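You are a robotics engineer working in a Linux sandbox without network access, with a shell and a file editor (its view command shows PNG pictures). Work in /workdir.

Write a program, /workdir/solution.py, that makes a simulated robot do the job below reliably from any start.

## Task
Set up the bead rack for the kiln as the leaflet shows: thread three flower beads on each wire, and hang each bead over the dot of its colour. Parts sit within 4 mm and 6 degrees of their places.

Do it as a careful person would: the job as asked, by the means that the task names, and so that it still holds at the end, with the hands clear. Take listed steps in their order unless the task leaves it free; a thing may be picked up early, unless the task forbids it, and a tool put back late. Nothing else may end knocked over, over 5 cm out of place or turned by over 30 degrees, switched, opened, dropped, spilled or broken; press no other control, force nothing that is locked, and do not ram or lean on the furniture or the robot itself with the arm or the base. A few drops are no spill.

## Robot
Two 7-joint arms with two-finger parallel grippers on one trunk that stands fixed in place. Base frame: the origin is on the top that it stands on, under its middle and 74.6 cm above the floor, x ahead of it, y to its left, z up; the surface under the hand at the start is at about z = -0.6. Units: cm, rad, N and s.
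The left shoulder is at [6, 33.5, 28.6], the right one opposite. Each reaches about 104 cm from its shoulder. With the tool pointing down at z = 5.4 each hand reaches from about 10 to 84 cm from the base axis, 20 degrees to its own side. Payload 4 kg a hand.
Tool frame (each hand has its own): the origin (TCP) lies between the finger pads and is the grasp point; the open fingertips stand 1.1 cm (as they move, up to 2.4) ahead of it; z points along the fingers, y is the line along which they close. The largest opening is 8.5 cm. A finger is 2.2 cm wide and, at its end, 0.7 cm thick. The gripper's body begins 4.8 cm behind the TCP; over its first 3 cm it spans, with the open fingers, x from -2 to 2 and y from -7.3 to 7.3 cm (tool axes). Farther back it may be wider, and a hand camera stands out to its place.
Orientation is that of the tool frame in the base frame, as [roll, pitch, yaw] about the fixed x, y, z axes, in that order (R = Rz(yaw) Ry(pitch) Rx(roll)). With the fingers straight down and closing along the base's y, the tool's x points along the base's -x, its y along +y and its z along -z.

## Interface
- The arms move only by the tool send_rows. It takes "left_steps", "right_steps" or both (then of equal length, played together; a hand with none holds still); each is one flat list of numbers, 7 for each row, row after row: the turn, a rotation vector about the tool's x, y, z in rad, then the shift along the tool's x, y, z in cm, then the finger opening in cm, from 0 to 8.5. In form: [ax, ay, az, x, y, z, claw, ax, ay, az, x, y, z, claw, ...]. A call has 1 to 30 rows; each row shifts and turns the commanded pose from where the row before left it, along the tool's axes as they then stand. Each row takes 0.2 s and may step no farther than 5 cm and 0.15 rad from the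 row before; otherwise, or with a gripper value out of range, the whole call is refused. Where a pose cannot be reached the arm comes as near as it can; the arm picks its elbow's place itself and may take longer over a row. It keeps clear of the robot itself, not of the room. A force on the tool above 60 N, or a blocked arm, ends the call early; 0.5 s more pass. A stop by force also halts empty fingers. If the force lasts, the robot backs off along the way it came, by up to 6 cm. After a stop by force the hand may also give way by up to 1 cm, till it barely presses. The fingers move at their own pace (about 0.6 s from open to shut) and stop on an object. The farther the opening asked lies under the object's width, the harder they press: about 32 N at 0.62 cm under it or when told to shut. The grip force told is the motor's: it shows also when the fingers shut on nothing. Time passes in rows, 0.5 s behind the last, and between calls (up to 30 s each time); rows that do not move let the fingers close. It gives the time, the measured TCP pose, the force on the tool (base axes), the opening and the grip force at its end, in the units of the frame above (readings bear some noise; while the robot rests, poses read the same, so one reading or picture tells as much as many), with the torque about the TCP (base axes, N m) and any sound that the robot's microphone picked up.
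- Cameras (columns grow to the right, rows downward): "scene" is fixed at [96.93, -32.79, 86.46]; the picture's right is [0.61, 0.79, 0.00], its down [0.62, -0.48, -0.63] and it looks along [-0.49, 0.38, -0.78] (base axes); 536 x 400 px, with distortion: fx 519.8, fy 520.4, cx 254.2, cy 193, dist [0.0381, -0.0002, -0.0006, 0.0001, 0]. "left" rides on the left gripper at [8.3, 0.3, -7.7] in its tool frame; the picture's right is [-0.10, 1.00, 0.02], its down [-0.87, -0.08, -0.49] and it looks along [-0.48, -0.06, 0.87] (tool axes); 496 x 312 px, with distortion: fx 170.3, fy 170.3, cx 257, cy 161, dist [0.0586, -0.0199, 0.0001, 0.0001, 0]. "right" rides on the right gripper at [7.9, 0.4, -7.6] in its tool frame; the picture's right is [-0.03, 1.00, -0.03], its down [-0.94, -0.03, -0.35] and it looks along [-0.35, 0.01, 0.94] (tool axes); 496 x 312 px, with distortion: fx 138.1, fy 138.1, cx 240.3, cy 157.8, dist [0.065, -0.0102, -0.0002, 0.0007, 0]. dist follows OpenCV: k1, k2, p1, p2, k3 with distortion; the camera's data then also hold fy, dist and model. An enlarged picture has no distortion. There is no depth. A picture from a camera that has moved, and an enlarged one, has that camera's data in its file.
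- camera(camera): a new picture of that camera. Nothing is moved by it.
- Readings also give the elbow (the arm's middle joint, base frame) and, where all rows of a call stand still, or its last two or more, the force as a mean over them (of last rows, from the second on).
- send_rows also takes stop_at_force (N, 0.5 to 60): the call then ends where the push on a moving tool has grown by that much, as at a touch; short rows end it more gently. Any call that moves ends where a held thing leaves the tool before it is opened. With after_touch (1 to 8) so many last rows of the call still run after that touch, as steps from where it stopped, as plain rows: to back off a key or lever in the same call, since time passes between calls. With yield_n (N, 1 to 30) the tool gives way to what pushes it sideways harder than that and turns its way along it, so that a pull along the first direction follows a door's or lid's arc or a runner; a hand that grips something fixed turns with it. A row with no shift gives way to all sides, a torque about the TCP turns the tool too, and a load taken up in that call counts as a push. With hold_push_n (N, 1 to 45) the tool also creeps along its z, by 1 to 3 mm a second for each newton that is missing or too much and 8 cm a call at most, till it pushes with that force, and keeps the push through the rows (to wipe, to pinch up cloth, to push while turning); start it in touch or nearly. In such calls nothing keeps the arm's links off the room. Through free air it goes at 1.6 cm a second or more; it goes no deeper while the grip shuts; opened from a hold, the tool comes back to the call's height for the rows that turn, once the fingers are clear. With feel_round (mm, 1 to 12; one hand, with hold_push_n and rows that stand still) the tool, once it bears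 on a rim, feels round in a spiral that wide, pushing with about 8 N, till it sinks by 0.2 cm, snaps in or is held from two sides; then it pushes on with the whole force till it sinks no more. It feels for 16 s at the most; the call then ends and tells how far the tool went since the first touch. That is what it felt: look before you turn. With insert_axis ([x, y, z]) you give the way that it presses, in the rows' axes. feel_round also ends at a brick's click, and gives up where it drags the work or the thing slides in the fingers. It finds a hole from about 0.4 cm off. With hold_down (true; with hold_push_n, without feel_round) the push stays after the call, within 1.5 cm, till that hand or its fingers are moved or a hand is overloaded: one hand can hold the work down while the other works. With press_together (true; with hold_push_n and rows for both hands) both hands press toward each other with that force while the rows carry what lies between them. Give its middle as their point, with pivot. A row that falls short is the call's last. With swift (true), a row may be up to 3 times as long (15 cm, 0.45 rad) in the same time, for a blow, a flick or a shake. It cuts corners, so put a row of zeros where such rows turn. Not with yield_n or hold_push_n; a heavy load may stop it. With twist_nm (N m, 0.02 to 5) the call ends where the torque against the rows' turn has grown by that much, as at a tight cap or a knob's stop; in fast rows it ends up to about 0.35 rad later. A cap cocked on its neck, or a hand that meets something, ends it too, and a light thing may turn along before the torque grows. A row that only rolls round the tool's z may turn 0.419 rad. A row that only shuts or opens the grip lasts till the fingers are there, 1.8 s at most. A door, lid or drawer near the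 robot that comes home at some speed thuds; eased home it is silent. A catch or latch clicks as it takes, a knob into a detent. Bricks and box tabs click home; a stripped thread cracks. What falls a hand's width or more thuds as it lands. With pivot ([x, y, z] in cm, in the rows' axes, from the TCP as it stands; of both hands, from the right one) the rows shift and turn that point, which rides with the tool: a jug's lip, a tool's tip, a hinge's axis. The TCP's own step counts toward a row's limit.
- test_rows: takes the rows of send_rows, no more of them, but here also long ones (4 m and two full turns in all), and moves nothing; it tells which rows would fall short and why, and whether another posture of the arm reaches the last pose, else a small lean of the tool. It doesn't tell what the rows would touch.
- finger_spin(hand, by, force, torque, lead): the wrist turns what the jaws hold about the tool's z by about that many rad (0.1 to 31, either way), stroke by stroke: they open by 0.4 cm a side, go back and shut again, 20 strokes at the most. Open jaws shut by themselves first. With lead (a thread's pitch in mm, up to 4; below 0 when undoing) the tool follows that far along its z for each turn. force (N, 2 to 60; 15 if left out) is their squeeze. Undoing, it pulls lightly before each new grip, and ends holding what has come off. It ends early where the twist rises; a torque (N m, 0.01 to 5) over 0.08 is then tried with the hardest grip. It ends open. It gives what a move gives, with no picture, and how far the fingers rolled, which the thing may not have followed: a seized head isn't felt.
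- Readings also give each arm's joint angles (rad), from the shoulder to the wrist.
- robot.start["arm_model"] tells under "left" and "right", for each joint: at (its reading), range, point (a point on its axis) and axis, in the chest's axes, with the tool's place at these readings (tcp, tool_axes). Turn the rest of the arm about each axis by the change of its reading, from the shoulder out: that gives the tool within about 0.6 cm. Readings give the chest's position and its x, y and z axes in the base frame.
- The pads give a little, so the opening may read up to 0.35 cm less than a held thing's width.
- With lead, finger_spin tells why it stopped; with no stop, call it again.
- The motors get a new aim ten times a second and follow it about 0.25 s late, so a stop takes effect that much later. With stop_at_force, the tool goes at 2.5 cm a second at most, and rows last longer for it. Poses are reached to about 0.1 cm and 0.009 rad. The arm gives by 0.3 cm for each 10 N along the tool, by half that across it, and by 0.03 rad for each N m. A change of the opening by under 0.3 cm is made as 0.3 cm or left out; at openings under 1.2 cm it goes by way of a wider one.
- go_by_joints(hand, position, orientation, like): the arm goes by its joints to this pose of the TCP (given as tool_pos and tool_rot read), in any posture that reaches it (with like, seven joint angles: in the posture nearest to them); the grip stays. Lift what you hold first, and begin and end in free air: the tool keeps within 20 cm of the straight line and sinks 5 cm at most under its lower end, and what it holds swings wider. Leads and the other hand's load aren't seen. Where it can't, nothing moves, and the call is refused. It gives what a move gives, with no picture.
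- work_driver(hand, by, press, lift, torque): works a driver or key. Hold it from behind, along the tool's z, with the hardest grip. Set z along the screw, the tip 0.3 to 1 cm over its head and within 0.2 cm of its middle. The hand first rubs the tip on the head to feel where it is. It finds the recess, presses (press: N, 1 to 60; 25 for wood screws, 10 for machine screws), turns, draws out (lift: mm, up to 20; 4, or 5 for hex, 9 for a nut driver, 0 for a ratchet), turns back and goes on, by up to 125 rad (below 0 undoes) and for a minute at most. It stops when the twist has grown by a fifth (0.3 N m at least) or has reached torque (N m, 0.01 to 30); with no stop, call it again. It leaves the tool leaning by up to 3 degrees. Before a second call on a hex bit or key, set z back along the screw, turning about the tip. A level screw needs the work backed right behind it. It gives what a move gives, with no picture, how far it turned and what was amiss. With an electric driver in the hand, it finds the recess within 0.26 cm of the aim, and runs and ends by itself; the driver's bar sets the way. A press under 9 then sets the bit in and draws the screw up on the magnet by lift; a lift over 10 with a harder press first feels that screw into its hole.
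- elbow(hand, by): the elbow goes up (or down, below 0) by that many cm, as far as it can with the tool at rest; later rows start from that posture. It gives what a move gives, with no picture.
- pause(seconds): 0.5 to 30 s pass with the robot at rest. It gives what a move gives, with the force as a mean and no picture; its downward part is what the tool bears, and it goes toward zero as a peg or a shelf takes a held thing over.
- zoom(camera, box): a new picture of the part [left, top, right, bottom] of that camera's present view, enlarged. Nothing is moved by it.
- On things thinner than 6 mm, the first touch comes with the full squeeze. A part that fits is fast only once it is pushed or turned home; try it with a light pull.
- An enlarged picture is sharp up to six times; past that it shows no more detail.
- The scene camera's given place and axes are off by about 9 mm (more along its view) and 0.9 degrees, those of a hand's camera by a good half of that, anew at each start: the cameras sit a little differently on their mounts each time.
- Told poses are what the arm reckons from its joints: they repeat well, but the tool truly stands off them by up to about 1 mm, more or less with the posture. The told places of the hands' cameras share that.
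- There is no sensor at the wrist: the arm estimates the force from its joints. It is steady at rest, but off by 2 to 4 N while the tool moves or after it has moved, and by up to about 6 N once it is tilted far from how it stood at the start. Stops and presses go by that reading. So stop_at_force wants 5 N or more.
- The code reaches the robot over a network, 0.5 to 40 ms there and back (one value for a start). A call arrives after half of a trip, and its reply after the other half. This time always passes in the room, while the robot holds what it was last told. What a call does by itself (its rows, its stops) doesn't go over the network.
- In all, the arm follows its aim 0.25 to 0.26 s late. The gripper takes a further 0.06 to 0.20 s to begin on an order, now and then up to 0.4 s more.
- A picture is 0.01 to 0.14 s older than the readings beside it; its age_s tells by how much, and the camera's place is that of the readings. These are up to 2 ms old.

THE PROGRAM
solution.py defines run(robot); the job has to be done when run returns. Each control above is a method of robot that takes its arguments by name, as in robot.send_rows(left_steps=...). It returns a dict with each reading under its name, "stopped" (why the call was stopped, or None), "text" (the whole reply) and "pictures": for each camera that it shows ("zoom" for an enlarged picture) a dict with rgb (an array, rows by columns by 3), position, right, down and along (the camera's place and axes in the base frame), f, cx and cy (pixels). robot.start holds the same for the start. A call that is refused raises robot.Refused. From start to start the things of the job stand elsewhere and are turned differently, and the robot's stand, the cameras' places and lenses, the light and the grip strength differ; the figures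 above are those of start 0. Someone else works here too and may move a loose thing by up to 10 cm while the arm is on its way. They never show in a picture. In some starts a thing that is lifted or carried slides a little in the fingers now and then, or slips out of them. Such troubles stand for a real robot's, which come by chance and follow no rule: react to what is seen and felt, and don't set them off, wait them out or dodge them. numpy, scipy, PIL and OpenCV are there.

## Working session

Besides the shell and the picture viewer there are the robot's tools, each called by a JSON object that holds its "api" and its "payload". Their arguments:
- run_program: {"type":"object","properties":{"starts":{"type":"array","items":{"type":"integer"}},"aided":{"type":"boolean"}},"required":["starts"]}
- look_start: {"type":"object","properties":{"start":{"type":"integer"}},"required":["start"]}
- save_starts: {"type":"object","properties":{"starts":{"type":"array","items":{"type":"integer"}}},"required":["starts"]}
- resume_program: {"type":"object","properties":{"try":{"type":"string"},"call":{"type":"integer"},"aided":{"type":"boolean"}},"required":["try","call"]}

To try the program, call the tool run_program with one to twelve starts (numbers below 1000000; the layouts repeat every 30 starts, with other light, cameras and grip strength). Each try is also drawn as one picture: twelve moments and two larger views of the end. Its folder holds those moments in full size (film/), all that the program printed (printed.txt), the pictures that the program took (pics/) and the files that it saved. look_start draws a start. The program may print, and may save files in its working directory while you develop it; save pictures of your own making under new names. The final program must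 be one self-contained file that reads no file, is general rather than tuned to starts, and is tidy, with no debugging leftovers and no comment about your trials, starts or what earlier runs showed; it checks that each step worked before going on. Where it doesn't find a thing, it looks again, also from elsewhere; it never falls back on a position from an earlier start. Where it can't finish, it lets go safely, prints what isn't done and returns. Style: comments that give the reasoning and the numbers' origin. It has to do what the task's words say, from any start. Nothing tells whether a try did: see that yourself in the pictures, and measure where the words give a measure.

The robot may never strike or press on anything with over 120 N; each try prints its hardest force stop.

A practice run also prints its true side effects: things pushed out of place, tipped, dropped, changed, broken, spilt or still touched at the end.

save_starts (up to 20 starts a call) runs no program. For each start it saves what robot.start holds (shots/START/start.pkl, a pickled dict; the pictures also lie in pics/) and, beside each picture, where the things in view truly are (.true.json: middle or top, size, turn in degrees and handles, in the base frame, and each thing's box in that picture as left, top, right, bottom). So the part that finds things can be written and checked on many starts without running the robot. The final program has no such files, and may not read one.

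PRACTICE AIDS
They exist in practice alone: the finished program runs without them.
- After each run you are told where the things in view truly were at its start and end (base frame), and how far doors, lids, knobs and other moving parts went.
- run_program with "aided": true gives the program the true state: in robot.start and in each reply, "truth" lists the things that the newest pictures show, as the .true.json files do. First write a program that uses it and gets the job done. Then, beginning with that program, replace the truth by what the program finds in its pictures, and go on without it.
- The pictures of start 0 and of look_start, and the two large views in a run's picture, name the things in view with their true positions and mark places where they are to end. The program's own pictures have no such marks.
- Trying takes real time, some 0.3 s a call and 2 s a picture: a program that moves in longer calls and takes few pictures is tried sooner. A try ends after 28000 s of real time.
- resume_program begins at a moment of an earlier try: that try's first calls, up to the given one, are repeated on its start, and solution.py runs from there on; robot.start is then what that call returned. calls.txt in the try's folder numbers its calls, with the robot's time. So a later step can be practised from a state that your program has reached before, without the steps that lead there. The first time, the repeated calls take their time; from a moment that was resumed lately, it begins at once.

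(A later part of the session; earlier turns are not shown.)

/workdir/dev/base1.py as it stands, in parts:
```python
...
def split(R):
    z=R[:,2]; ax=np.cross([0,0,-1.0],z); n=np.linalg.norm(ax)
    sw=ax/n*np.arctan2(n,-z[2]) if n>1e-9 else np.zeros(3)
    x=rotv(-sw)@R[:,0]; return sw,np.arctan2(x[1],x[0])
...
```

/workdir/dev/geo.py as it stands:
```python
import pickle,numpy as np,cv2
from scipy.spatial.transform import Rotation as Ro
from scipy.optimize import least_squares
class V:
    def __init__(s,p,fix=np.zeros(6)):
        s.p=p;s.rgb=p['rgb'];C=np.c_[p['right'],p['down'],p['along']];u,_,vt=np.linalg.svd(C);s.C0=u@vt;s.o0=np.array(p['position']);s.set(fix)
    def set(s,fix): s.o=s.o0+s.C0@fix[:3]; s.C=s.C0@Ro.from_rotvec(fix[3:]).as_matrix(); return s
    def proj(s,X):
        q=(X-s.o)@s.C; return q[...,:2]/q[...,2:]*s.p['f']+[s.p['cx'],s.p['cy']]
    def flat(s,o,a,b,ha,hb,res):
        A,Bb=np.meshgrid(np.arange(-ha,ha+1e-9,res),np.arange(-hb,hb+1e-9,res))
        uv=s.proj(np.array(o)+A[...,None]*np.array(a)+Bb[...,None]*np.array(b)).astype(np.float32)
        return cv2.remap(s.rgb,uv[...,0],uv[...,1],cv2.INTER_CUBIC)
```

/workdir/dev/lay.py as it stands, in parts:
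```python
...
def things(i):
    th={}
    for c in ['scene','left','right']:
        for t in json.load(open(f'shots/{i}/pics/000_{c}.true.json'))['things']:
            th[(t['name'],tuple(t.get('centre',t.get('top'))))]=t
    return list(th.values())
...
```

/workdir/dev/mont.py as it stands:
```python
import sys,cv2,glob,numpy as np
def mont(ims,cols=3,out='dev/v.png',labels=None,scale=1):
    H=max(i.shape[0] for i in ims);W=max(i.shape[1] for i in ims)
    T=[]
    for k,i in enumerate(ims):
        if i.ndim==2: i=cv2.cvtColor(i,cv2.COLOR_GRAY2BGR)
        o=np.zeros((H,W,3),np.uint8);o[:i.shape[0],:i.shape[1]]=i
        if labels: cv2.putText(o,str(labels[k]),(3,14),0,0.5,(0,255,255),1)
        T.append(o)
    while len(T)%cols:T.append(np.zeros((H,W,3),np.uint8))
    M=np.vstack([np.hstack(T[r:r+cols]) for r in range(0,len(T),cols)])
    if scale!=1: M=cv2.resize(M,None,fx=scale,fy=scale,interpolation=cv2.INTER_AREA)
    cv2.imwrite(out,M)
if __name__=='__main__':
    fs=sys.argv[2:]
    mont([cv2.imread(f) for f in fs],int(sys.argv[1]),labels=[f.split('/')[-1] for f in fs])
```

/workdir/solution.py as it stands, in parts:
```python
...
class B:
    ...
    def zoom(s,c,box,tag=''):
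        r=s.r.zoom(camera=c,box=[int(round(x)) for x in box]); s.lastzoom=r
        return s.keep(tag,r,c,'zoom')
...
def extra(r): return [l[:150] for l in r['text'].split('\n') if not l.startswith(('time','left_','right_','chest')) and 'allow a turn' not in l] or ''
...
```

```bash
cd /workdir
cat > dev/ortho.py <<'E'
import sys;sys.path.insert(0,'dev')
from geo import *
from mont import mont
from lay import things
ims=[]
for i in range(30):
    s=pickle.load(open(f'shots/{i}/start.pkl','rb'))
    im=V(s['pictures']['scene']).flat([40,0,-0.7],[0,-1,0],[-1,0,0],90,55,0.55)[...,::-1].astype(float)
    im=np.clip(im*1.4,0,255).astype(np.uint8).copy()
    for y in(-60,60): cv2.line(im,(int((90-y)/.55),0),(int((90-y)/.55),300),(255,255,0))
    ims.append(im)
    T=things(i); W=[t for t in T if 'wire' in t['name']]; S=W[0]['size'][0]/20; a=np.radians(W[1]['yaw']%180);u=np.array([np.cos(a),np.sin(a)]);v=np.array([u[1],-u[0]])
    F=np.mean([w['centre'][:2] for w in W],0)-u*27*S+v*4*S
    loc=lambda c:np.round([(np.array(c[:2])-F)@u,(np.array(c[:2])-F)@v],1)
    o=''
    for t in T:
        if 'leaf' in t['name']:
            b=np.radians(t['yaw']%180);lu=np.array([np.cos(b),np.sin(b)]);lv=np.array([lu[1],-lu[0]]); o+=f" leaf {loc(t['centre'][:2]+lv*9.65+lu*21)} {loc(t['centre'][:2]+lv*9.65-lu*21)}"
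        if t['name'].split()[-1] in('cup','pot','jar','foot'): o+=f" {t['name'][-4:]} {loc(t['centre'])}"
    B=np.array([loc(t['centre']) for t in T if 'flower' in t['name']]); P=[t for t in T if 'plate' in t['name']]
    print(i,'s%.3f'%S,'bu',B[:,0].min(),B[:,0].max(),'bv',B[:,1].min(),B[:,1].max(),'pl',*[(*map(float,loc(p['centre'])),int((p['yaw']-np.degrees(a)+90)%180-90)) for p in P],o)
mont(ims,5,labels=list(range(30)))
E
python3 dev/ortho.py
```

```text
0 s0.925 bu -41.9 41.9 bv -13.7 15.1 pl (-17.2, -2.7, -12) (-21.1, -2.3, -10)  foot [-0.  -0.1]
1 s0.940 bu -43.0 38.6 bv -11.2 17.8 pl (-17.7, -4.9, -17) (-24.6, -4.1, 2)  foot [-0.  -0.2] leaf [ 15.9 -17.2] [-26.1 -16.4]
2 s1.000 bu -43.6 34.7 bv -3.5 18.0 pl (-16.2, -1.6, -23) (-26.0, -4.9, 9)   cup [-21.7 -27.2] foot [-0.  -0.2]
3 s0.960 bu -39.8 42.4 bv -10.1 16.1 pl (-17.0, -2.9, 31) (-24.9, -3.3, -2)  leaf [ 24.6 -16. ] [-17.4 -16. ] foot [-0.1 -0.1]
4 s0.955 bu -39.2 25.3 bv -14.0 14.4 pl (-14.3, -4.5, -16) (-22.1, -2.7, -15)  foot [0. 0.]
5 s0.940 bu -44.8 34.8 bv -15.9 17.9 pl (-16.7, -5.8, -25) (-20.7, -5.0, -16)  foot [-0.1 -0.3]
6 s0.965 bu -36.9 24.9 bv -13.9 19.2 pl (-17.9, -4.1, -3) (-21.9, -3.6, -9)   pot [-30.  -23.7] foot [-0.1 -0.3]
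7 s0.975 bu -36.3 29.7 bv -14.7 17.8 pl (-18.1, -4.5, 42) (-24.1, -2.1, 43)  leaf [ 25.4 -17.8] [-16.3 -22.9] foot [-0.1 -0.1]
8 s0.975 bu -34.4 27.9 bv -13.3 19.1 pl (-16.5, -2.8, 28) (-25.2, -3.2, -8)  foot [-0.1 -0.3]
9 s0.935 bu -48.6 38.3 bv -2.6 15.4 pl (-16.3, -2.1, -16) (-25.2, -3.5, 14)  foot [-0.1 -0.1]
10 s0.965 bu -43.2 36.5 bv -9.1 18.5 pl (-14.5, -3.5, 2) (-22.7, -3.1, -3)  leaf [ 31.8 -15.9] [-10.2 -16.6]  cup [-60.8  -9. ]
11 s0.940 bu -38.0 35.8 bv -9.0 14.3 pl (-16.6, -5.7, -41) (-22.2, -4.8, -30)  foot [0. 0.]
12 s0.980 bu -44.7 34.8 bv -14.7 18.3 pl (-17.3, -6.2, 45) (-24.6, -3.1, 24)  foot [ 0.1 -0.3]
13 s0.970 bu -38.1 31.9 bv -13.8 14.8 pl (-17.5, -4.5, -3) (-23.5, -2.0, 2)  foot [-0.  -0.2] leaf [ 14.7 -17. ] [-27.  -22.1]
14 s0.925 bu -45.3 29.3 bv -12.4 14.1 pl (-14.6, -2.1, -23) (-22.9, -1.6, -41)  foot [-0.  -0.1]
15 s0.930 bu -42.8 28.1 bv -11.2 18.8 pl (-14.0, -1.4, 14) (-22.7, -3.5, 0)  leaf [ 13.8 -17.7] [-28.1 -14.1] foot [ 0.  -0.1]
16 s0.965 bu -42.8 41.4 bv -12.2 17.8 pl (-15.4, -1.0, -16) (-24.2, -3.6, 11)  leaf [ 12.8 -19.5] [-28.9 -24.6]
17 s0.980 bu -38.1 36.7 bv -7.5 15.8 pl (-15.5, -5.6, 19) (-24.0, -5.2, -16)  leaf [ 18.3 -19.6] [-23.6 -16.6] foot [ 0.  -0.3]
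18 s0.965 bu -38.8 31.3 bv -10.8 17.4 pl (-18.2, -3.6, -3) (-23.5, -2.3, -2)  leaf [ 20.3 -21.7] [-21.5 -17.3] foot [-0.1 -0.2]
19 s0.930 bu -35.5 41.8 bv -13.5 17.6 pl (-14.1, -2.3, -9) (-23.5, -2.5, -16)  leaf [ 11.7 -14.8] [-30.3 -13.3] foot [-0.  -0.1]
20 s0.995 bu -38.3 38.7 bv -10.2 17.4 pl (-16.1, -2.8, 1) (-25.6, -4.2, -26)  leaf [ 23.  -21.8] [-18.5 -15.3] foot [-0.  -0.2]
21 s0.980 bu -39.7 42.7 bv -11.0 17.0 pl (-15.7, -4.5, 1) (-26.1, -3.2, 48)  foot [-0. -0.] leaf [ 27.5 -15.3] [-14.5 -17.5]
22 s0.945 bu -38.1 33.8 bv -13.3 19.0 pl (-14.8, -2.1, -24) (-21.0, -4.8, -29)  foot [-0.   0.1]
23 s0.960 bu -42.6 37.4 bv -12.9 14.9 pl (-15.0, -3.8, -4) (-24.4, -3.7, -41)  foot [ 0.  -0.2]
24 s0.995 bu -40.2 40.2 bv -4.7 15.2 pl (-15.3, -2.4, -5) (-23.6, -1.8, -36)  foot [-0.2  0. ]
25 s0.990 bu -40.9 32.7 bv -9.8 17.8 pl (-15.5, -3.0, -20) (-25.4, -3.0, 12)   jar [-55.4  10.2] leaf [ 31.1 -19.7] [-10.9 -19.7]
26 s0.985 bu -40.8 39.9 bv -15.1 15.7 pl (-15.9, -2.4, -24) (-24.5, -6.3, -52)   jar [-55.4  12.9] foot [ 0.1 -0.2]
27 s0.935 bu -43.1 43.1 bv -12.8 18.4 pl (-15.8, -3.8, 32) (-22.0, -5.3, 44)  foot [0.  0.1]
28 s0.955 bu -38.1 30.9 bv -14.6 16.1 pl (-16.4, -5.2, -15) (-25.7, -3.1, -15)  foot [0.1 0.1]
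29 s0.940 bu -40.3 40.4 bv -10.0 16.5 pl (-15.3, -2.5, 20) (-24.3, -2.2, 36)  foot [0.  0.1] leaf [ 13.9 -16.6] [-27.8 -21.7]
```

View /workdir/dev/v.png

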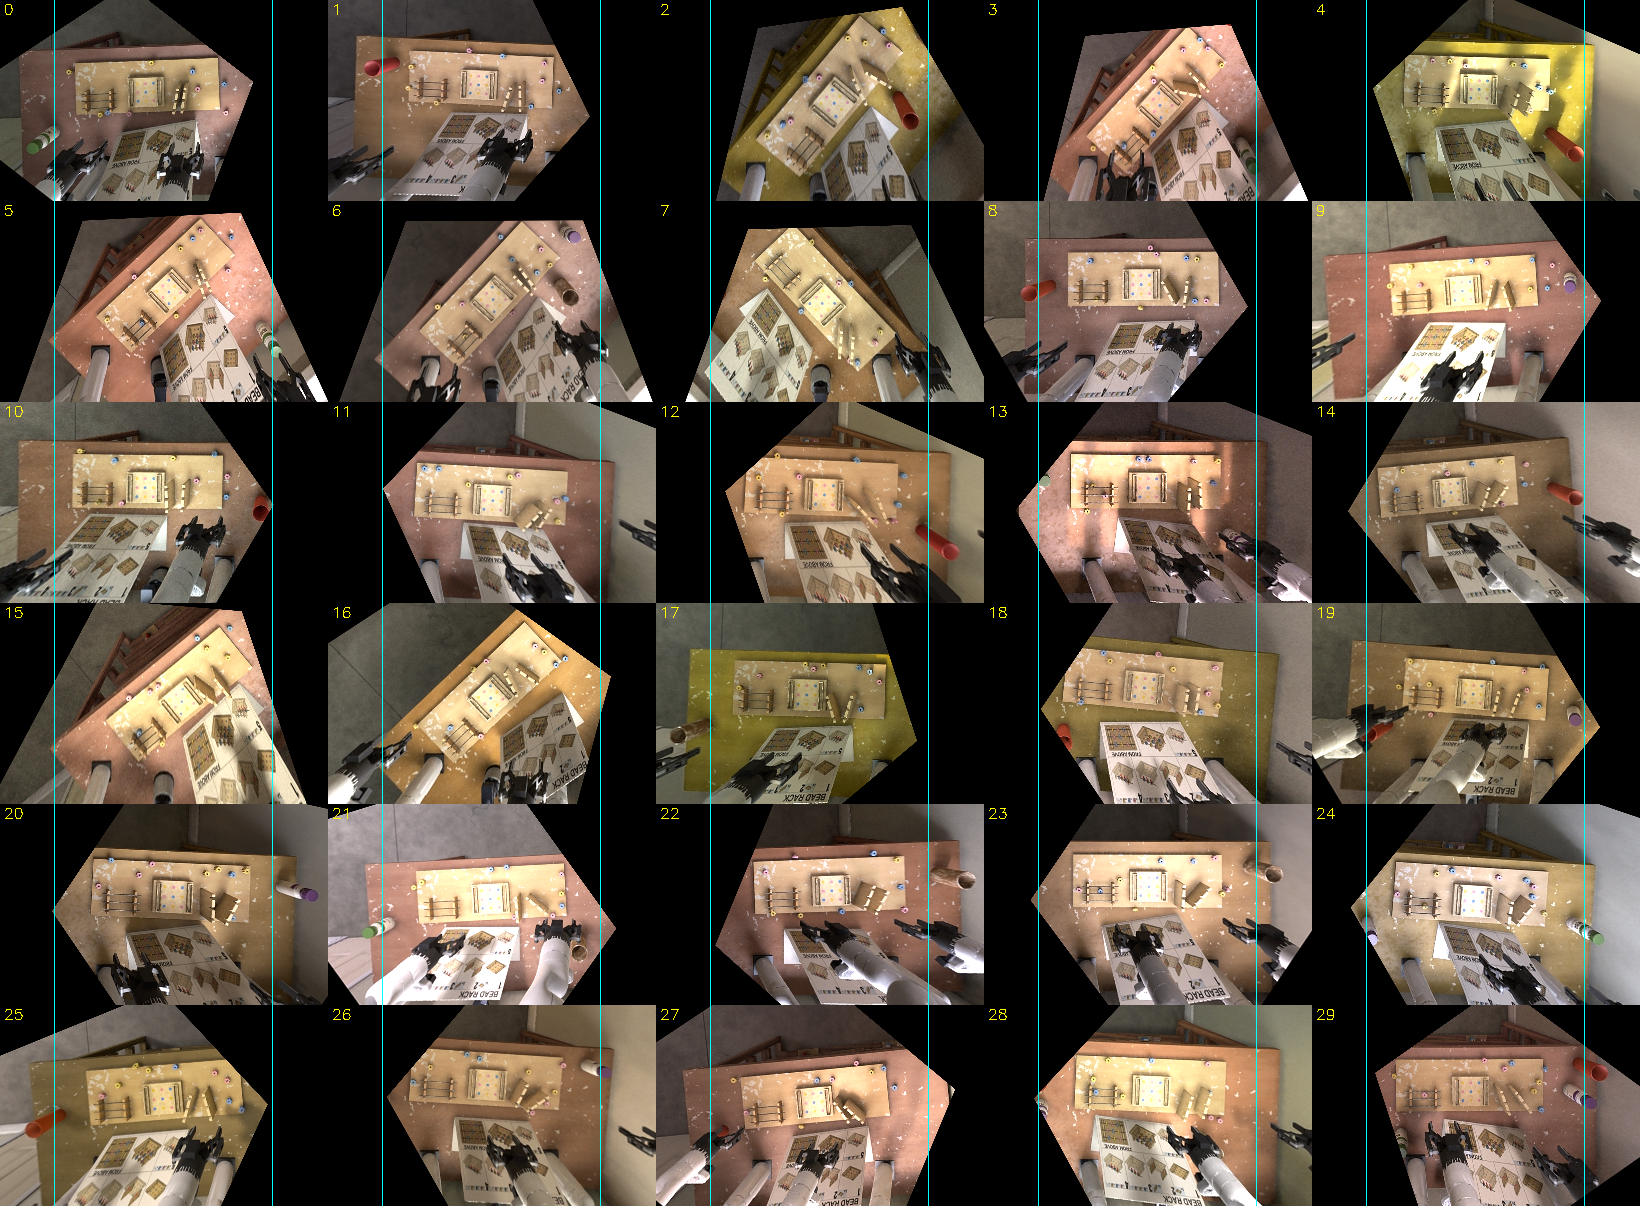

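```bash
cd /workdir
python3 - <<'E'
import pickle,numpy as np
L=pickle.load(open('runs/005_start4/log.pkl','rb'))
p=L[0];z=L[2];k=z['f']/p['f']
print(k,p['cx']+(247.5-z['cx'])/k,p['cy']+(155.5-z['cy'])/k,p['dist'])
x=np.array([247.5-z['cx'],155.5-z['cy']])/z['f'];r2=x@x;print(x*(1+p['dist'][0]*r2+p['dist'][1]*r2**2)*p['f']+[p['cx'],p['cy']])
E
cat > src/10_base.py <<'E'
import re

import cv2
import numpy as np
from scipy.optimize import least_squares, minimize
from scipy.spatial.transform import Rotation

# --- The kit, in cm at full size. All its parts share one scale (0.92 to 1), which is read off
# --- the spacing of the dots. Sizes are measured in rectified close-ups. Rack axes: u runs along
# --- the wires to the robot's left, v away from the robot, heights count from the board's top.
DOT_PITCH = np.array([4.6, 5.0])
DOT_RADIUS = 0.75
FOOT_HALF = np.array([10.5, 8.5])
FOOT_TOP = 1.6
RIM_TOP = 2.6                   # the rims round the two slots
SLOT_U = 8.0
BOARD_MIDDLE = np.array([0.0, 2.5])
BOARD_HALF = np.array([42.0, 15.0])
BOARD_THICK = 1.2
PLATE_LONG, PLATE_HIGH, PLATE_THICK = 14.0, 6.6, 1.4
NOTCH_MOUTH, NOTCH_THROAT, NOTCH_DEEP = 1.6, 0.55, 1.2
WIRE_LONG, WIRE_RADIUS = 20.0, 0.19
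WIRE_HUNG = FOOT_TOP + PLATE_HIGH - NOTCH_DEEP + WIRE_RADIUS
REST_MIDDLE = np.array([27.0, -4.0])    # the two notched bars on the board that offer the wires
REST_BAR_U, REST_PITCH, REST_TOP, WIRE_RESTING = 7.2, 4.0, 2.6, 1.75
REST_BAR_HALF = np.array([0.6, 6.0])
BEAD_RADIUS, BEAD_VALLEY, BEAD_THICK = 1.45, 1.12, 1.4      # six petals: tips and valleys
BEAD_HUB, BEAD_MOUTH, BEAD_BORE = 0.75, 0.5, 0.4            # radii
BEAD_SAG = BEAD_BORE - WIRE_RADIUS      # a hanging bead's middle lies this far under the wire's

# --- The robot.
ROW_SHIFT, ROW_TURN, ROWS_A_CALL = 4.5, 0.145, 30   # just inside the limits of send_rows
TRAVEL = 13.5       # TCP above the board: the fingertips pass 2.5 cm over the finished rack
TOUCH_N = 7         # safely above the 2 to 4 N that the force reading errs by in motion
UP = np.array([0.0, 0.0, 1.0])


class Setback(Exception):
    """A step did not work; the job looks at things afresh and tries again."""


def unit(vector):
    return vector / np.maximum(np.linalg.norm(vector, axis=-1, keepdims=True), 1e-12)


def wrap(angle, period=2 * np.pi):
    return (angle + period / 2) % period - period / 2


def level(angle):
    """The level unit vector at this bearing."""
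    return np.array([np.cos(angle), np.sin(angle), 0.0])


def bearing(vector):
    return np.arctan2(vector[1], vector[0])


def turn(rotation_vector):
    return cv2.Rodrigues(np.asarray(rotation_vector, float))[0]


def swing(start, end):
    """The shortest rotation vector that takes one unit vector to another."""
    axis = np.cross(start, end)
    return unit(axis) * np.arctan2(np.linalg.norm(axis), start @ end)


def downward(heading, lean=0.0):
    """Tool axes with the fingers down and the camera's side (tool x) at the heading.
    A positive lean swings the fingers out towards that side, which lifts the camera."""
    x = level(heading)
    return np.column_stack([x, np.cross(-UP, x), -UP]) @ turn([0, lean, 0])


def fingertip(opening):
    """How far the fingertips stand ahead of the TCP. They swing on 5.7 cm links, from 2.37 cm
    when shut (felt by touch) to 1.1 cm when wide open."""
    sine = opening / 2 / 5.715 - 0.103
    return 2.37 + 5.715 * (np.sqrt(1 - sine ** 2) - 0.9947)


class Picture:
    """An enlarged picture, which is free of distortion, with its camera's corrected pose."""

    def __init__(self, data, correction):
        self.rgb = data["rgb"]
        self.focal, self.centre = data["f"], np.array([data["cx"], data["cy"]])
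        self.told = told_pose(data)
        self.correct(correction)

    def correct(self, correction):
        self.eye, self.axes = corrected(*self.told, correction)
        return self

    def project(self, points):
        local = (points - self.eye) @ self.axes
        return local[..., :2] / np.maximum(local[..., 2:], 1e-3) * self.focal + self.centre

    def shows(self, points, margin=1):
        pixels = self.project(points)
        size = np.array(self.rgb.shape[1::-1])
        return np.all((pixels >= margin) & (pixels <= size - 1 - margin), axis=-1)

    def onto(self, point, height):
        """Where the line of sight through a point meets the level plane at this height."""
        ray = point - self.eye
        return self.eye + ray * (height - self.eye[2]) / ray[..., 2:]

    def tones(self, points):
        """Lightness, redness and yellowness at a grid of places. They are logarithmic, so shade
        shifts the first and leaves the other two nearly alone."""
        pixels = self.project(points).astype(np.float32)
        rgb = cv2.remap(self.rgb.astype(np.float32), pixels[..., 0], pixels[..., 1],
                        cv2.INTER_LINEAR, borderMode=cv2.BORDER_REPLICATE)
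        mix = np.float32([[0.3, 1, 0.5], [0.55, -1, 0.5], [0.15, 0, -1]])
        return np.log(rgb + 6) @ mix        # the 6 keeps the grain of dark places small


def told_pose(data):
    axes = np.column_stack([data["right"], data["down"], data["along"]])
    return np.array(data["position"], float), Rotation.from_matrix(axes).as_matrix()


def corrected(eye, axes, correction):
    """A camera's pose after a shift and a turn in its own axes."""
    return eye + axes @ correction[:3], axes @ turn(correction[3:])


def sheet(middle, across, along, half_across, half_along, step):
    """A plane grid of places: columns run across, rows along."""
    a, b = (np.arange(-round(half / step), round(half / step) + 1) * step
            for half in (half_across, half_along))
    return middle + a[None, :, None] * across + b[:, None, None] * along


def blur(image, sigma):
    return cv2.GaussianBlur(image, (0, 0), sigma)


class Camera:
    """The fixed scene camera, and the base of a hand's camera."""

    def __init__(self, robot, name):
        self.robot, self.name = robot, name
        self.lens = robot.start["pictures"][name]
        self.correction = np.zeros(6)

    def told(self):
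        return told_pose(self.lens)

    def look(self, target, radius):
        """An enlarged picture of the ball round the target, at most the sharp six times."""
        eye, axes = corrected(*self.told(), self.correction)
        lens = self.lens
        height, width = lens["rgb"].shape[:2]
        local = (target - eye) @ axes
        rim = local + radius * unit(np.cross(local, [[1, 0, 0], [-1, 0, 0], [0, 1, 0], [0, -1, 0]]))
        pixels = rim[:, :2] / np.maximum(rim[:, 2:], 1) * lens["f"] + [lens["cx"], lens["cy"]]
        pixels = np.clip(pixels, 0, [width, height])
        size = np.array([width, height])
        half = size / 2 * max(1 / 6, *(np.ptp(pixels, axis=0) / size))
        middle = np.clip((pixels.min(0) + pixels.max(0)) / 2, half, size - half)
        box = [int(round(edge)) for edge in (*(middle - half), *(middle + half))]
        reply = self.robot.zoom(camera=self.name, box=box)
        return Picture(reply["pictures"]["zoom"], self.correction)


class Hand(Camera):
    """One arm with its gripper and camera. Both hands share the dict of newest readings."""

    def __init__(self, robot, name, readings):
        super().__init__(robot, name)
        self.readings = readings
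        self.asked = min(self.opening, 8.5)
        eye, axes = told_pose(self.lens)
        self.mount = (eye - self.pos) @ self.axes, self.axes.T @ axes
        model = robot.start["arm_model"][name]
        shoulder, elbow, wrist = np.array(model["point"])[[1, 3, 5]]
        self.shoulder = shoulder + robot.start["chest position"]
        self.upper_arm = np.linalg.norm(elbow - shoulder)
        self.forearm = np.linalg.norm(wrist - elbow)
        self.length = np.linalg.norm(model["tcp"] - wrist)
        self.roll_sense = -np.sign(np.dot(model["axis"][6], model["tool_axes"][2]))
        self.side = np.sign(self.shoulder[1])

    @property
    def pos(self):
        return np.array(self.readings[self.name + "_tool_pos"], float)

    @property
    def axes(self):
        return Rotation.from_euler("xyz", self.readings[self.name + "_tool_rot"]).as_matrix()

    @property
    def opening(self):
        return self.readings[self.name + "_opening"]

    def told(self):
        return self.pos + self.axes @ self.mount[0], self.axes @ self.mount[1]

    def posture(self, pos, axes):
        """The tool's lean (a rotation vector) and heading, and the bearing of the wrist from the
        shoulder. The last joint stands at about heading less bearing, and ends at 3.05 rad."""
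        lean = swing(-UP, axes[:, 2])
        outward = bearing(pos - self.length * axes[:, 2] - self.shoulder)
        return lean, outward + wrap(bearing(turn(-lean) @ axes[:, 0]) - outward), outward

    def reaches(self, pos, axes):
        """Whether the arm gets there with its elbow up, clear of its joints' ends."""
        _, heading, outward = self.posture(pos, axes)
        roll = self.roll_sense * (heading - outward)
        line = pos - self.length * axes[:, 2] - self.shoulder
        span = np.linalg.norm(line)
        # The elbow folds to a span of 24.3 cm.
        if not 26 < span < self.upper_arm + self.forearm - 1.5 or abs(roll) > 2.5:
            return False
        line /= span
        along = (self.upper_arm ** 2 - self.forearm ** 2 + span ** 2) / (2 * span)
        elbow = along * line + np.sqrt(self.upper_arm ** 2 - along ** 2) * unit(UP - line[2] * line)
        bend = np.arccos(np.clip(unit(span * line - elbow) @ axes[:, 2], -1, 1))
        # The arm eases its last joint by swinging the elbow outward, some 6 cm and as much again
        # for each radian. The bench may end at a wall 28 cm outside the shoulder.
        return bend < 1.9 and self.side * elbow[1] + 6 + 6 * max(roll, -0.5) < 20

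    def rows(self, poses, pace=1.0):
        """Rows through these poses. The heading turns the way round that the last joint allows."""
        pos, axes = self.pos, self.axes
        lean, heading, outward = self.posture(pos, axes)
        wound = outward + self.roll_sense * self.readings[self.name + "_joint angles"][6]
        heading = wound + wrap(heading - wound)
        rows = []
        for goal, goal_axes in poses:
            goal_lean, goal_heading, _ = self.posture(goal, goal_axes)
            angle = np.linalg.norm(goal_lean - lean) + abs(goal_heading - heading)
            need = max(np.linalg.norm(goal - pos) / ROW_SHIFT / pace, angle / ROW_TURN)
            count = int(need) + 1
            for share in np.arange(1, count + 1) / count:
                after = (turn(lean + share * (goal_lean - lean))
                         @ downward(heading + share * (goal_heading - heading)))
                rows.append([*Rotation.from_matrix(axes.T @ after).as_rotvec(),
                             *((goal - pos) / count @ axes), self.asked])
                axes = after
            pos, lean, heading = goal, goal_lean, goal_heading
        return rows

    def send(self, rows, **options):
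        """Plays rows, and tells why they were stopped, if they were."""
        for first in range(0, len(rows), ROWS_A_CALL):
            steps = [float(number) for row in rows[first:first + ROWS_A_CALL] for number in row]
            reply = self.robot.send_rows(**{self.name + "_steps": steps}, **options)
            self.readings.update(reply)
            if reply["stopped"]:
                return reply["stopped"]
            if "out of reach" in reply["text"]:
                break
        return None

    def follow(self, poses, pace=1.0):
        stopped = self.send(self.rows(poses, pace))
        if stopped or np.linalg.norm(self.pos - poses[-1][0]) > 1.0:
            raise Setback(f"the {self.name} hand did not get there ({stopped or 'out of reach'})")

    def move(self, pos, axes=None, pace=1.0, exact=False):
        """A straight move. Long ones end up to 2 mm off, which an exact one then makes good."""
        pose = pos, self.axes if axes is None else axes
        self.follow([pose], pace)
        for _ in range(2 * exact):
            askew = Rotation.from_matrix(self.axes.T @ pose[1]).magnitude()
            if np.linalg.norm(self.pos - pos) > 0.08 or askew > 0.012:
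                self.follow([pose])

    def feel(self, pos, axes=None, step=0.15):
        """Creeps to a place, and tells whether a touch stopped it on the way."""
        rows = self.rows([(pos, self.axes if axes is None else axes)], step / ROW_SHIFT)
        return self.send(rows, stop_at_force=TOUCH_N) is not None

    def grip(self, opening):
        """Sets the fingers, and gives the opening that they came to."""
        self.asked = float(np.clip(opening, 0, 8.5))
        self.send([[0, 0, 0, 0, 0, 0, self.asked]])
        return self.opening


E
cat > src/20_foot.py <<'E'
class Rack:
    """The rack's axes and scale. The origin is on the board's top under the foot's middle."""

    def __init__(self, origin, angle, scale):
        self.origin, self.angle, self.scale = np.array(origin, float), angle, scale
        self.u, self.v = level(angle), level(angle - np.pi / 2)

    def at(self, u, v, height=0.0):
        """The base-frame place of full-size rack coordinates."""
        return self.origin + self.scale * (u * self.u + v * self.v + height * UP)

    def local(self, points):
        return (points - self.origin) @ np.column_stack([self.u, self.v, UP]) / self.scale

    def dots(self):
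        """The nine dots, row by row from the robot outward, each row along u."""
        return np.array([self.at(*(DOT_PITCH * [column, row]), FOOT_TOP)
                         for row in (-1, 0, 1) for column in (-1, 0, 1)])


def round_spots(picture, middle, half, step):
    """Places and hues of dot-sized round spots on the level plane through the middle."""
    grid = sheet(middle, level(0), level(np.pi / 2), half, half, step)
    hue = blur(picture.tones(grid)[..., 1:].copy(), 0.05 / step + 0.5)
    # A median over 4 cm is the wood's hue, as a dot covers a tenth of that square.
    width = int(2 / step) * 2 + 1
    levels = np.clip(hue * 70 + 90, 0, 255).astype(np.uint8)
    wood = np.dstack([cv2.medianBlur(levels[..., i].copy(), width) for i in (0, 1)])
    contrast = np.linalg.norm(hue - (wood - np.float32(89.5)) / 70, axis=2)
    peak = cv2.dilate(blur(contrast, 0.15 / step), np.ones((width // 3, width // 3)))
    # The palest dot, the pink one, stands out by 0.4; its edge is where half of that is left.
    mask = (contrast > peak / 2) & (peak > 0.17) & picture.shows(grid)
    count, labels, stats, _ = cv2.connectedComponentsWithStats(mask.astype(np.uint8))
    spots = []
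    for label in range(1, count):
        if not 0.5 < stats[label, 4] * step ** 2 / (np.pi * DOT_RADIUS ** 2) < 1.5:
            continue
        inside = labels == label
        points = grid[inside]
        narrow, wide = np.sqrt(np.linalg.eigvalsh(np.cov(points[:, :2].T)))
        filled = len(points) * step ** 2 / (4 * np.pi * narrow * wide + 1e-9)
        if narrow > (0.9 - step) * wide and filled > 0.96 and picture.shows(points, 3).all():
            spots.append([*points.mean(0), *np.median(hue[inside], axis=0)])
    return np.reshape(spots, (-1, 5))


def find_dots(picture, middle, half, step, least=7):
    """The rack whose grid of dots the picture shows, and the spot of each dot seen, by number."""
    spots = round_spots(picture, middle, half, step)
    seen = spots[:, 0] + 1j * spots[:, 1]       # as complex numbers, a product scales and turns
    pattern = Rack(np.zeros(3), 0, 1).dots() @ [1, 1j, 0]
    best = None
    for first, second in zip(*np.nonzero(np.abs(np.abs(seen[:, None] - seen) - 4.5) < 0.7)):
        for anchor in pattern[[0, 1, 3, 4, 6, 7]]:
            factor = (seen[second] - seen[first]) / DOT_PITCH[0]
            gaps = np.abs((seen[first] + (pattern - anchor) * factor)[:, None] - seen)
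            dots = np.flatnonzero(gaps.min(1) < 1.0)
            if len(dots) < least or factor.imag < 0:
                continue
            matches = gaps.argmin(1)[dots]
            terms = np.column_stack([pattern[dots], np.ones(len(dots))])
            fit = np.linalg.lstsq(terms, seen[matches], rcond=None)[0]
            # The two pitches differ, so the grid fits worse when turned by a right angle.
            merit = len(dots) - 10 * np.abs(terms @ fit - seen[matches]).mean()
            if best is None or merit > best[0]:
                best = merit, fit, dict(zip(dots, spots[matches]))
    if best is None:
        return None, {}
    _, (factor, centre), found = best
    origin = [centre.real, centre.imag, middle[2] - FOOT_TOP * abs(factor)]
    return Rack(origin, np.angle(factor), abs(factor)), found


def adjust(rack, sightings, heights):
    """Fits the rack and each camera's correction to the dots as seen in several pictures.

    sightings: for each camera a list of (picture, spots by dot). heights: the foot's top as each
    hand felt it. An arm may be off by 1 mm, so each gets that much play in where it sees the foot.
    """
    cameras = list(sightings)
    top = np.mean(list(heights.values()))
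    pixels = {camera: [picture.project(np.array(list(spots.values()))[:, :3])
                       for picture, spots in sightings[camera]] for camera in cameras}

    def rack_of(values):
        return Rack([*values[:2], top - FOOT_TOP * values[3]], *values[2:4])

    def misfit(values):
        dots, terms = rack_of(values).dots(), []
        for camera, own in zip(cameras, values[4:].reshape(-1, 8)):
            shifted = dots + [*own[6:], heights.get(camera, top) - top]
            for (picture, spots), seen in zip(sightings[camera], pixels[camera]):
                miss = picture.correct(own[:6]).project(shifted[list(spots)]) - seen
                terms.append(miss.ravel() / picture.focal / 0.0015)     # good to 1.5 mrad
            terms.append(own / [0.7, 0.7, 0.7, 0.012, 0.012, 0.012, 0.05, 0.05])    # as specified
        return np.concatenate(terms)

    start = np.r_[rack.origin[:2], rack.angle, rack.scale, np.zeros(8 * len(cameras))]
    values = least_squares(misfit, start, loss="soft_l1", x_scale="jac").x
    for camera, own in zip(cameras, values[4:].reshape(-1, 8)):
        camera.correction = own[:6]
    return rack_of(values)


E
cat > dev/build.py <<'E'
import sys,glob
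# build.py            -> final program ; build.py dev [extra.py] -> with recorder
src=''.join(open(f).read() for f in sorted(glob.glob('/workdir/src/*.py'))).rstrip()+'\n'
open('/workdir/dev/lib.py','w').write(src)
if len(sys.argv)>1:
    for f in sys.argv[2:]: src+='\n\n'+open(f).read()
    src+='\n\n'+open('/workdir/dev/rec.py').read()
if 'libonly' not in sys.argv: open('/workdir/solution.py','w').write(src)
E
cat > dev/rec.py <<'E'
import pickle, time, traceback, sys as _sys
class Rec:
    def __init__(s,robot):
        s._r=robot; s.start=robot.start; s.Refused=robot.Refused; s.log=[]; s.tag=''; s.t=0
    def __getattr__(s,name):
        f=getattr(s._r,name)
        def call(**kw):
            r=f(**kw); e={k:v for k,v in r.items() if k not in('pictures',)}
            if name=='zoom':
                e['pic']={k:v for k,v in r['pictures']['zoom'].items() if k!='rgb'}
                e['corr']=_sys._getframe(1).f_locals['self'].correction.copy() if 'self' in _sys._getframe(1).f_locals else None
            e['call']=name; e['kw']=kw; e['tag']=s.tag; e['stack']=[x.name for x in traceback.extract_stack()[-9:-1]]; s.t=r.get('time',s.t); e['t']=s.t
            s.log.append(e)
            if name not in('zoom','test_rows','camera'):
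                x=[l[:220] for l in r['text'].split('\n') if not l.startswith(('time','left_','right_','chest','stops so far','hardest')) and 'allow a turn' not in l and 'as much as was asked' not in l]
                if x: print('   !',len(s.log),'t=%.0f'%s.t,x)
            return r
        return call
_run=run
def run(robot):
    global REC
    REC=rec=Rec(robot); t=time.time()
    try: _run(rec)
    except Exception: traceback.print_exc(file=_sys.stdout)
    finally:
        st=dict(robot.start); st['pictures']={c:dict(p,rgb=np.zeros_like(p['rgb'][:,:,:1])) for c,p in st.get('pictures',{}).items()}
        pickle.dump({'start':st,'log':rec.log,'extra':globals().get('EXTRA')},open('log.pkl','wb'))
        print('real %.0f s cpu %.0f s'%(time.time()-t,time.process_time()))
E
cat > dev/collect.py <<'E'
EXTRA={}
def run(robot):
    rd=dict(robot.start); scene=Camera(robot,'scene'); L=Hand(robot,'left',rd); R=Hand(robot,'right',rd)
    rack=None
    for c in (scene,R,L):
        r,sp=find_dots(c.look(np.array([46,2,2.]),22),np.array([46,2,2.]),30,0.15)
        if not r: print('no foot in',c.name)
        rack=rack or r
    z0=rack.origin[2]
    def view(h,X,z,slant,pref=None,w=0,lat=(0,)):
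        best=None
        for hd in np.arange(24)*np.pi/12+rack.angle:
          for la in lat:
           for lean in (0,0.2,0.4):
            A=downward(hd,lean); m=A@h.mount[0]; d=z0+z+m[2]-X[2]
            p=X+d*(UP+np.tan(slant)*level(hd)+np.tan(la)*level(hd+np.pi/2))-m
            if not h.reaches(p,A): continue
            pts=[p,p+A@[9,0,-8],p+A@[-5,0,-8]]
            if min(rack.local(q)[1]+13+0.53*(q[2]-3) for q in pts)<2.5: continue
            if min(np.hypot(*(q[:2]-b)) for q in pts for b in ([0,0],[6,33.5],[6,-33.5]))<15: continue
            cost=np.linalg.norm(p-h.pos)/22+abs(h.posture(p,A)[1]-h.posture(h.pos,h.axes)[1])/0.7+lean*20+(w*abs(wrap(hd-pref,np.pi)) if w else 0)
            if best is None or cost<best[0]: best=cost,p,A
        if best is None: print('no view',h.name,np.round(X),slant); return False
        try: h.move(best[1],best[2])
        except Setback as e: print(e,np.round(best[1])); return False
        return True
    def park(h):
        for v in (2,8,14,20):
            p=rack.at(33*h.side,v)+UP*20; A=downward(bearing(p-h.shoulder))
            if h.reaches(p,A) and np.hypot(*(p-h.shoulder)[:2])>24: return h.move(p,A)
    park(L)
    sight={}; heights={}
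    for h in (R,L):
        out=bearing(rack.origin-h.shoulder); sight[h]=[]; robot.tag='cal'
        for k,(dh,z,x,y) in enumerate([(1.2,19,1,0),(1.2,11,4,-7),(0,11,3,8),(0,11,3,-8),(-1.3,11,4,6),(-1.3,11,2,-2)]):
            A=downward(out+h.roll_sense*dh); p=rack.origin+UP*z-A@[x,y*h.roll_sense,0]
            if not h.reaches(p,A): print('cal unreachable',h.name,k); continue
            h.move(p,A)
            top=rack.at(0,0,FOOT_TOP); pic=h.look(top,8.5); r,sp=find_dots(pic,top,12,0.05,5)
            if r: sight[h].append((pic,sp))
            if len(sp)<7: print('cal',h.name,k,len(sp))
            if r and h is R and k==0: rack=r
        h.asked=0; top=rack.at(0,0,FOOT_TOP)
        h.follow([(top+UP*9,h.axes),(top+UP*(2.4+(2.2 if h is R else 0.6)),h.axes)])
        if not h.feel(top+UP*0.4): print('no touch')
        heights[h]=h.pos[2]-fingertip(0)
        h.asked=8.5; h.move(h.pos+UP*10)
        if h is L: sight[scene]=sc
        rack=adjust(rack,sight,heights); z0=rack.origin[2]
        print(h.name,np.round(rack.origin,2),'%.2f %.4f'%(np.degrees(rack.angle),rack.scale),np.round(h.correction,3),'h %.2f'%heights[h])
        T=robot.start['truth']
        for u in ((0,-21,-42) if h is R else (0,21,42)):
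            robot.tag='survey'
            if view(h,rack.at(u,2),19,0.25,rack.angle,3):
                for v in(-8,12): h.look(rack.at(u,v),13)
        todo=[t for t in T if t['name'] in('flower bead','notched end plate') and (t['centre'][1]<0)==(h is R)]
        while todo:
            t=min(todo,key=lambda t:np.linalg.norm(t['centre']-h.pos)); todo.remove(t); X=np.array(t['centre']); robot.tag=t
            pl='plate' in t['name']
            for sl in (0,0.4):
                if view(h,X+UP*3*pl,TRAVEL+2*pl,sl): h.look(X+UP*2*pl,8 if pl else 3)
        if h is L:
            robot.tag='wires'
            for sl in(0.1,0.45):
                if view(h,rack.at(*REST_MIDDLE,2),TRAVEL+2,sl,rack.angle+np.pi/2,3): h.look(rack.at(*REST_MIDDLE,2),9)
        park(h)
        if h is R:
            robot.tag='cal'; top=rack.at(0,0,FOOT_TOP); pic=scene.look(top,8.5); r,sp=find_dots(pic,top,12,0.05,5); sc=[(pic,sp)] if r else []
            if len(sp)<9: print('scene dots',len(sp))
            robot.tag='leaflet'; scene.look(rack.at(0,-25,13),19)
            robot.tag='scene'
            for u in(-40,-14,14,40): scene.look(rack.at(u,2),19)
    EXTRA.update(rack=(rack.origin,rack.angle,rack.scale),corr={c.name:c.correction for c in(L,R,scene)},heights={h.name:z for h,z in heights.items()})
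    import os
    if abs(robot.start['left_tool_pos'][0]-43.31)<0.005:
        print(robot.test_rows(right_steps=[0,0,0,1,0,0,8.5,0,0,0,90,0,0,8.5])); print(robot.test_rows(right_steps=[0,0,0,1,0,0,8.5]))
        try: R.send([[0,0,0.4,1,0,0,8.5]]); print('roll+shift ok')
        except robot.Refused as e: print(e)
        p0,A=R.pos,R.axes; c=np.zeros(3)
        for d in [[0,0,-.2],[1,0,0],[1,0,0],[1,0,0],[-1,0,0],[-1,0,0],[-1,0,0],[0,0,.05],[0,0,.05],[0,0,.05],[0,0,.05],[0,0,-.05],[0,0,-.05],[0,0,-.05]]:
            R.send([[0,0,0,*(np.array(d)/2),8.5]]*2); c+=d; print(d,np.round((R.pos-p0)@A-c,2))
E
python3 dev/build.py dev dev/collect.py
```

```text
3.1547927461139897 126.9855676452474 149.97437897762268 [ 0.0484 -0.0134  0.0005  0.0017  0.    ]
[124.86358002 149.89402942]
```

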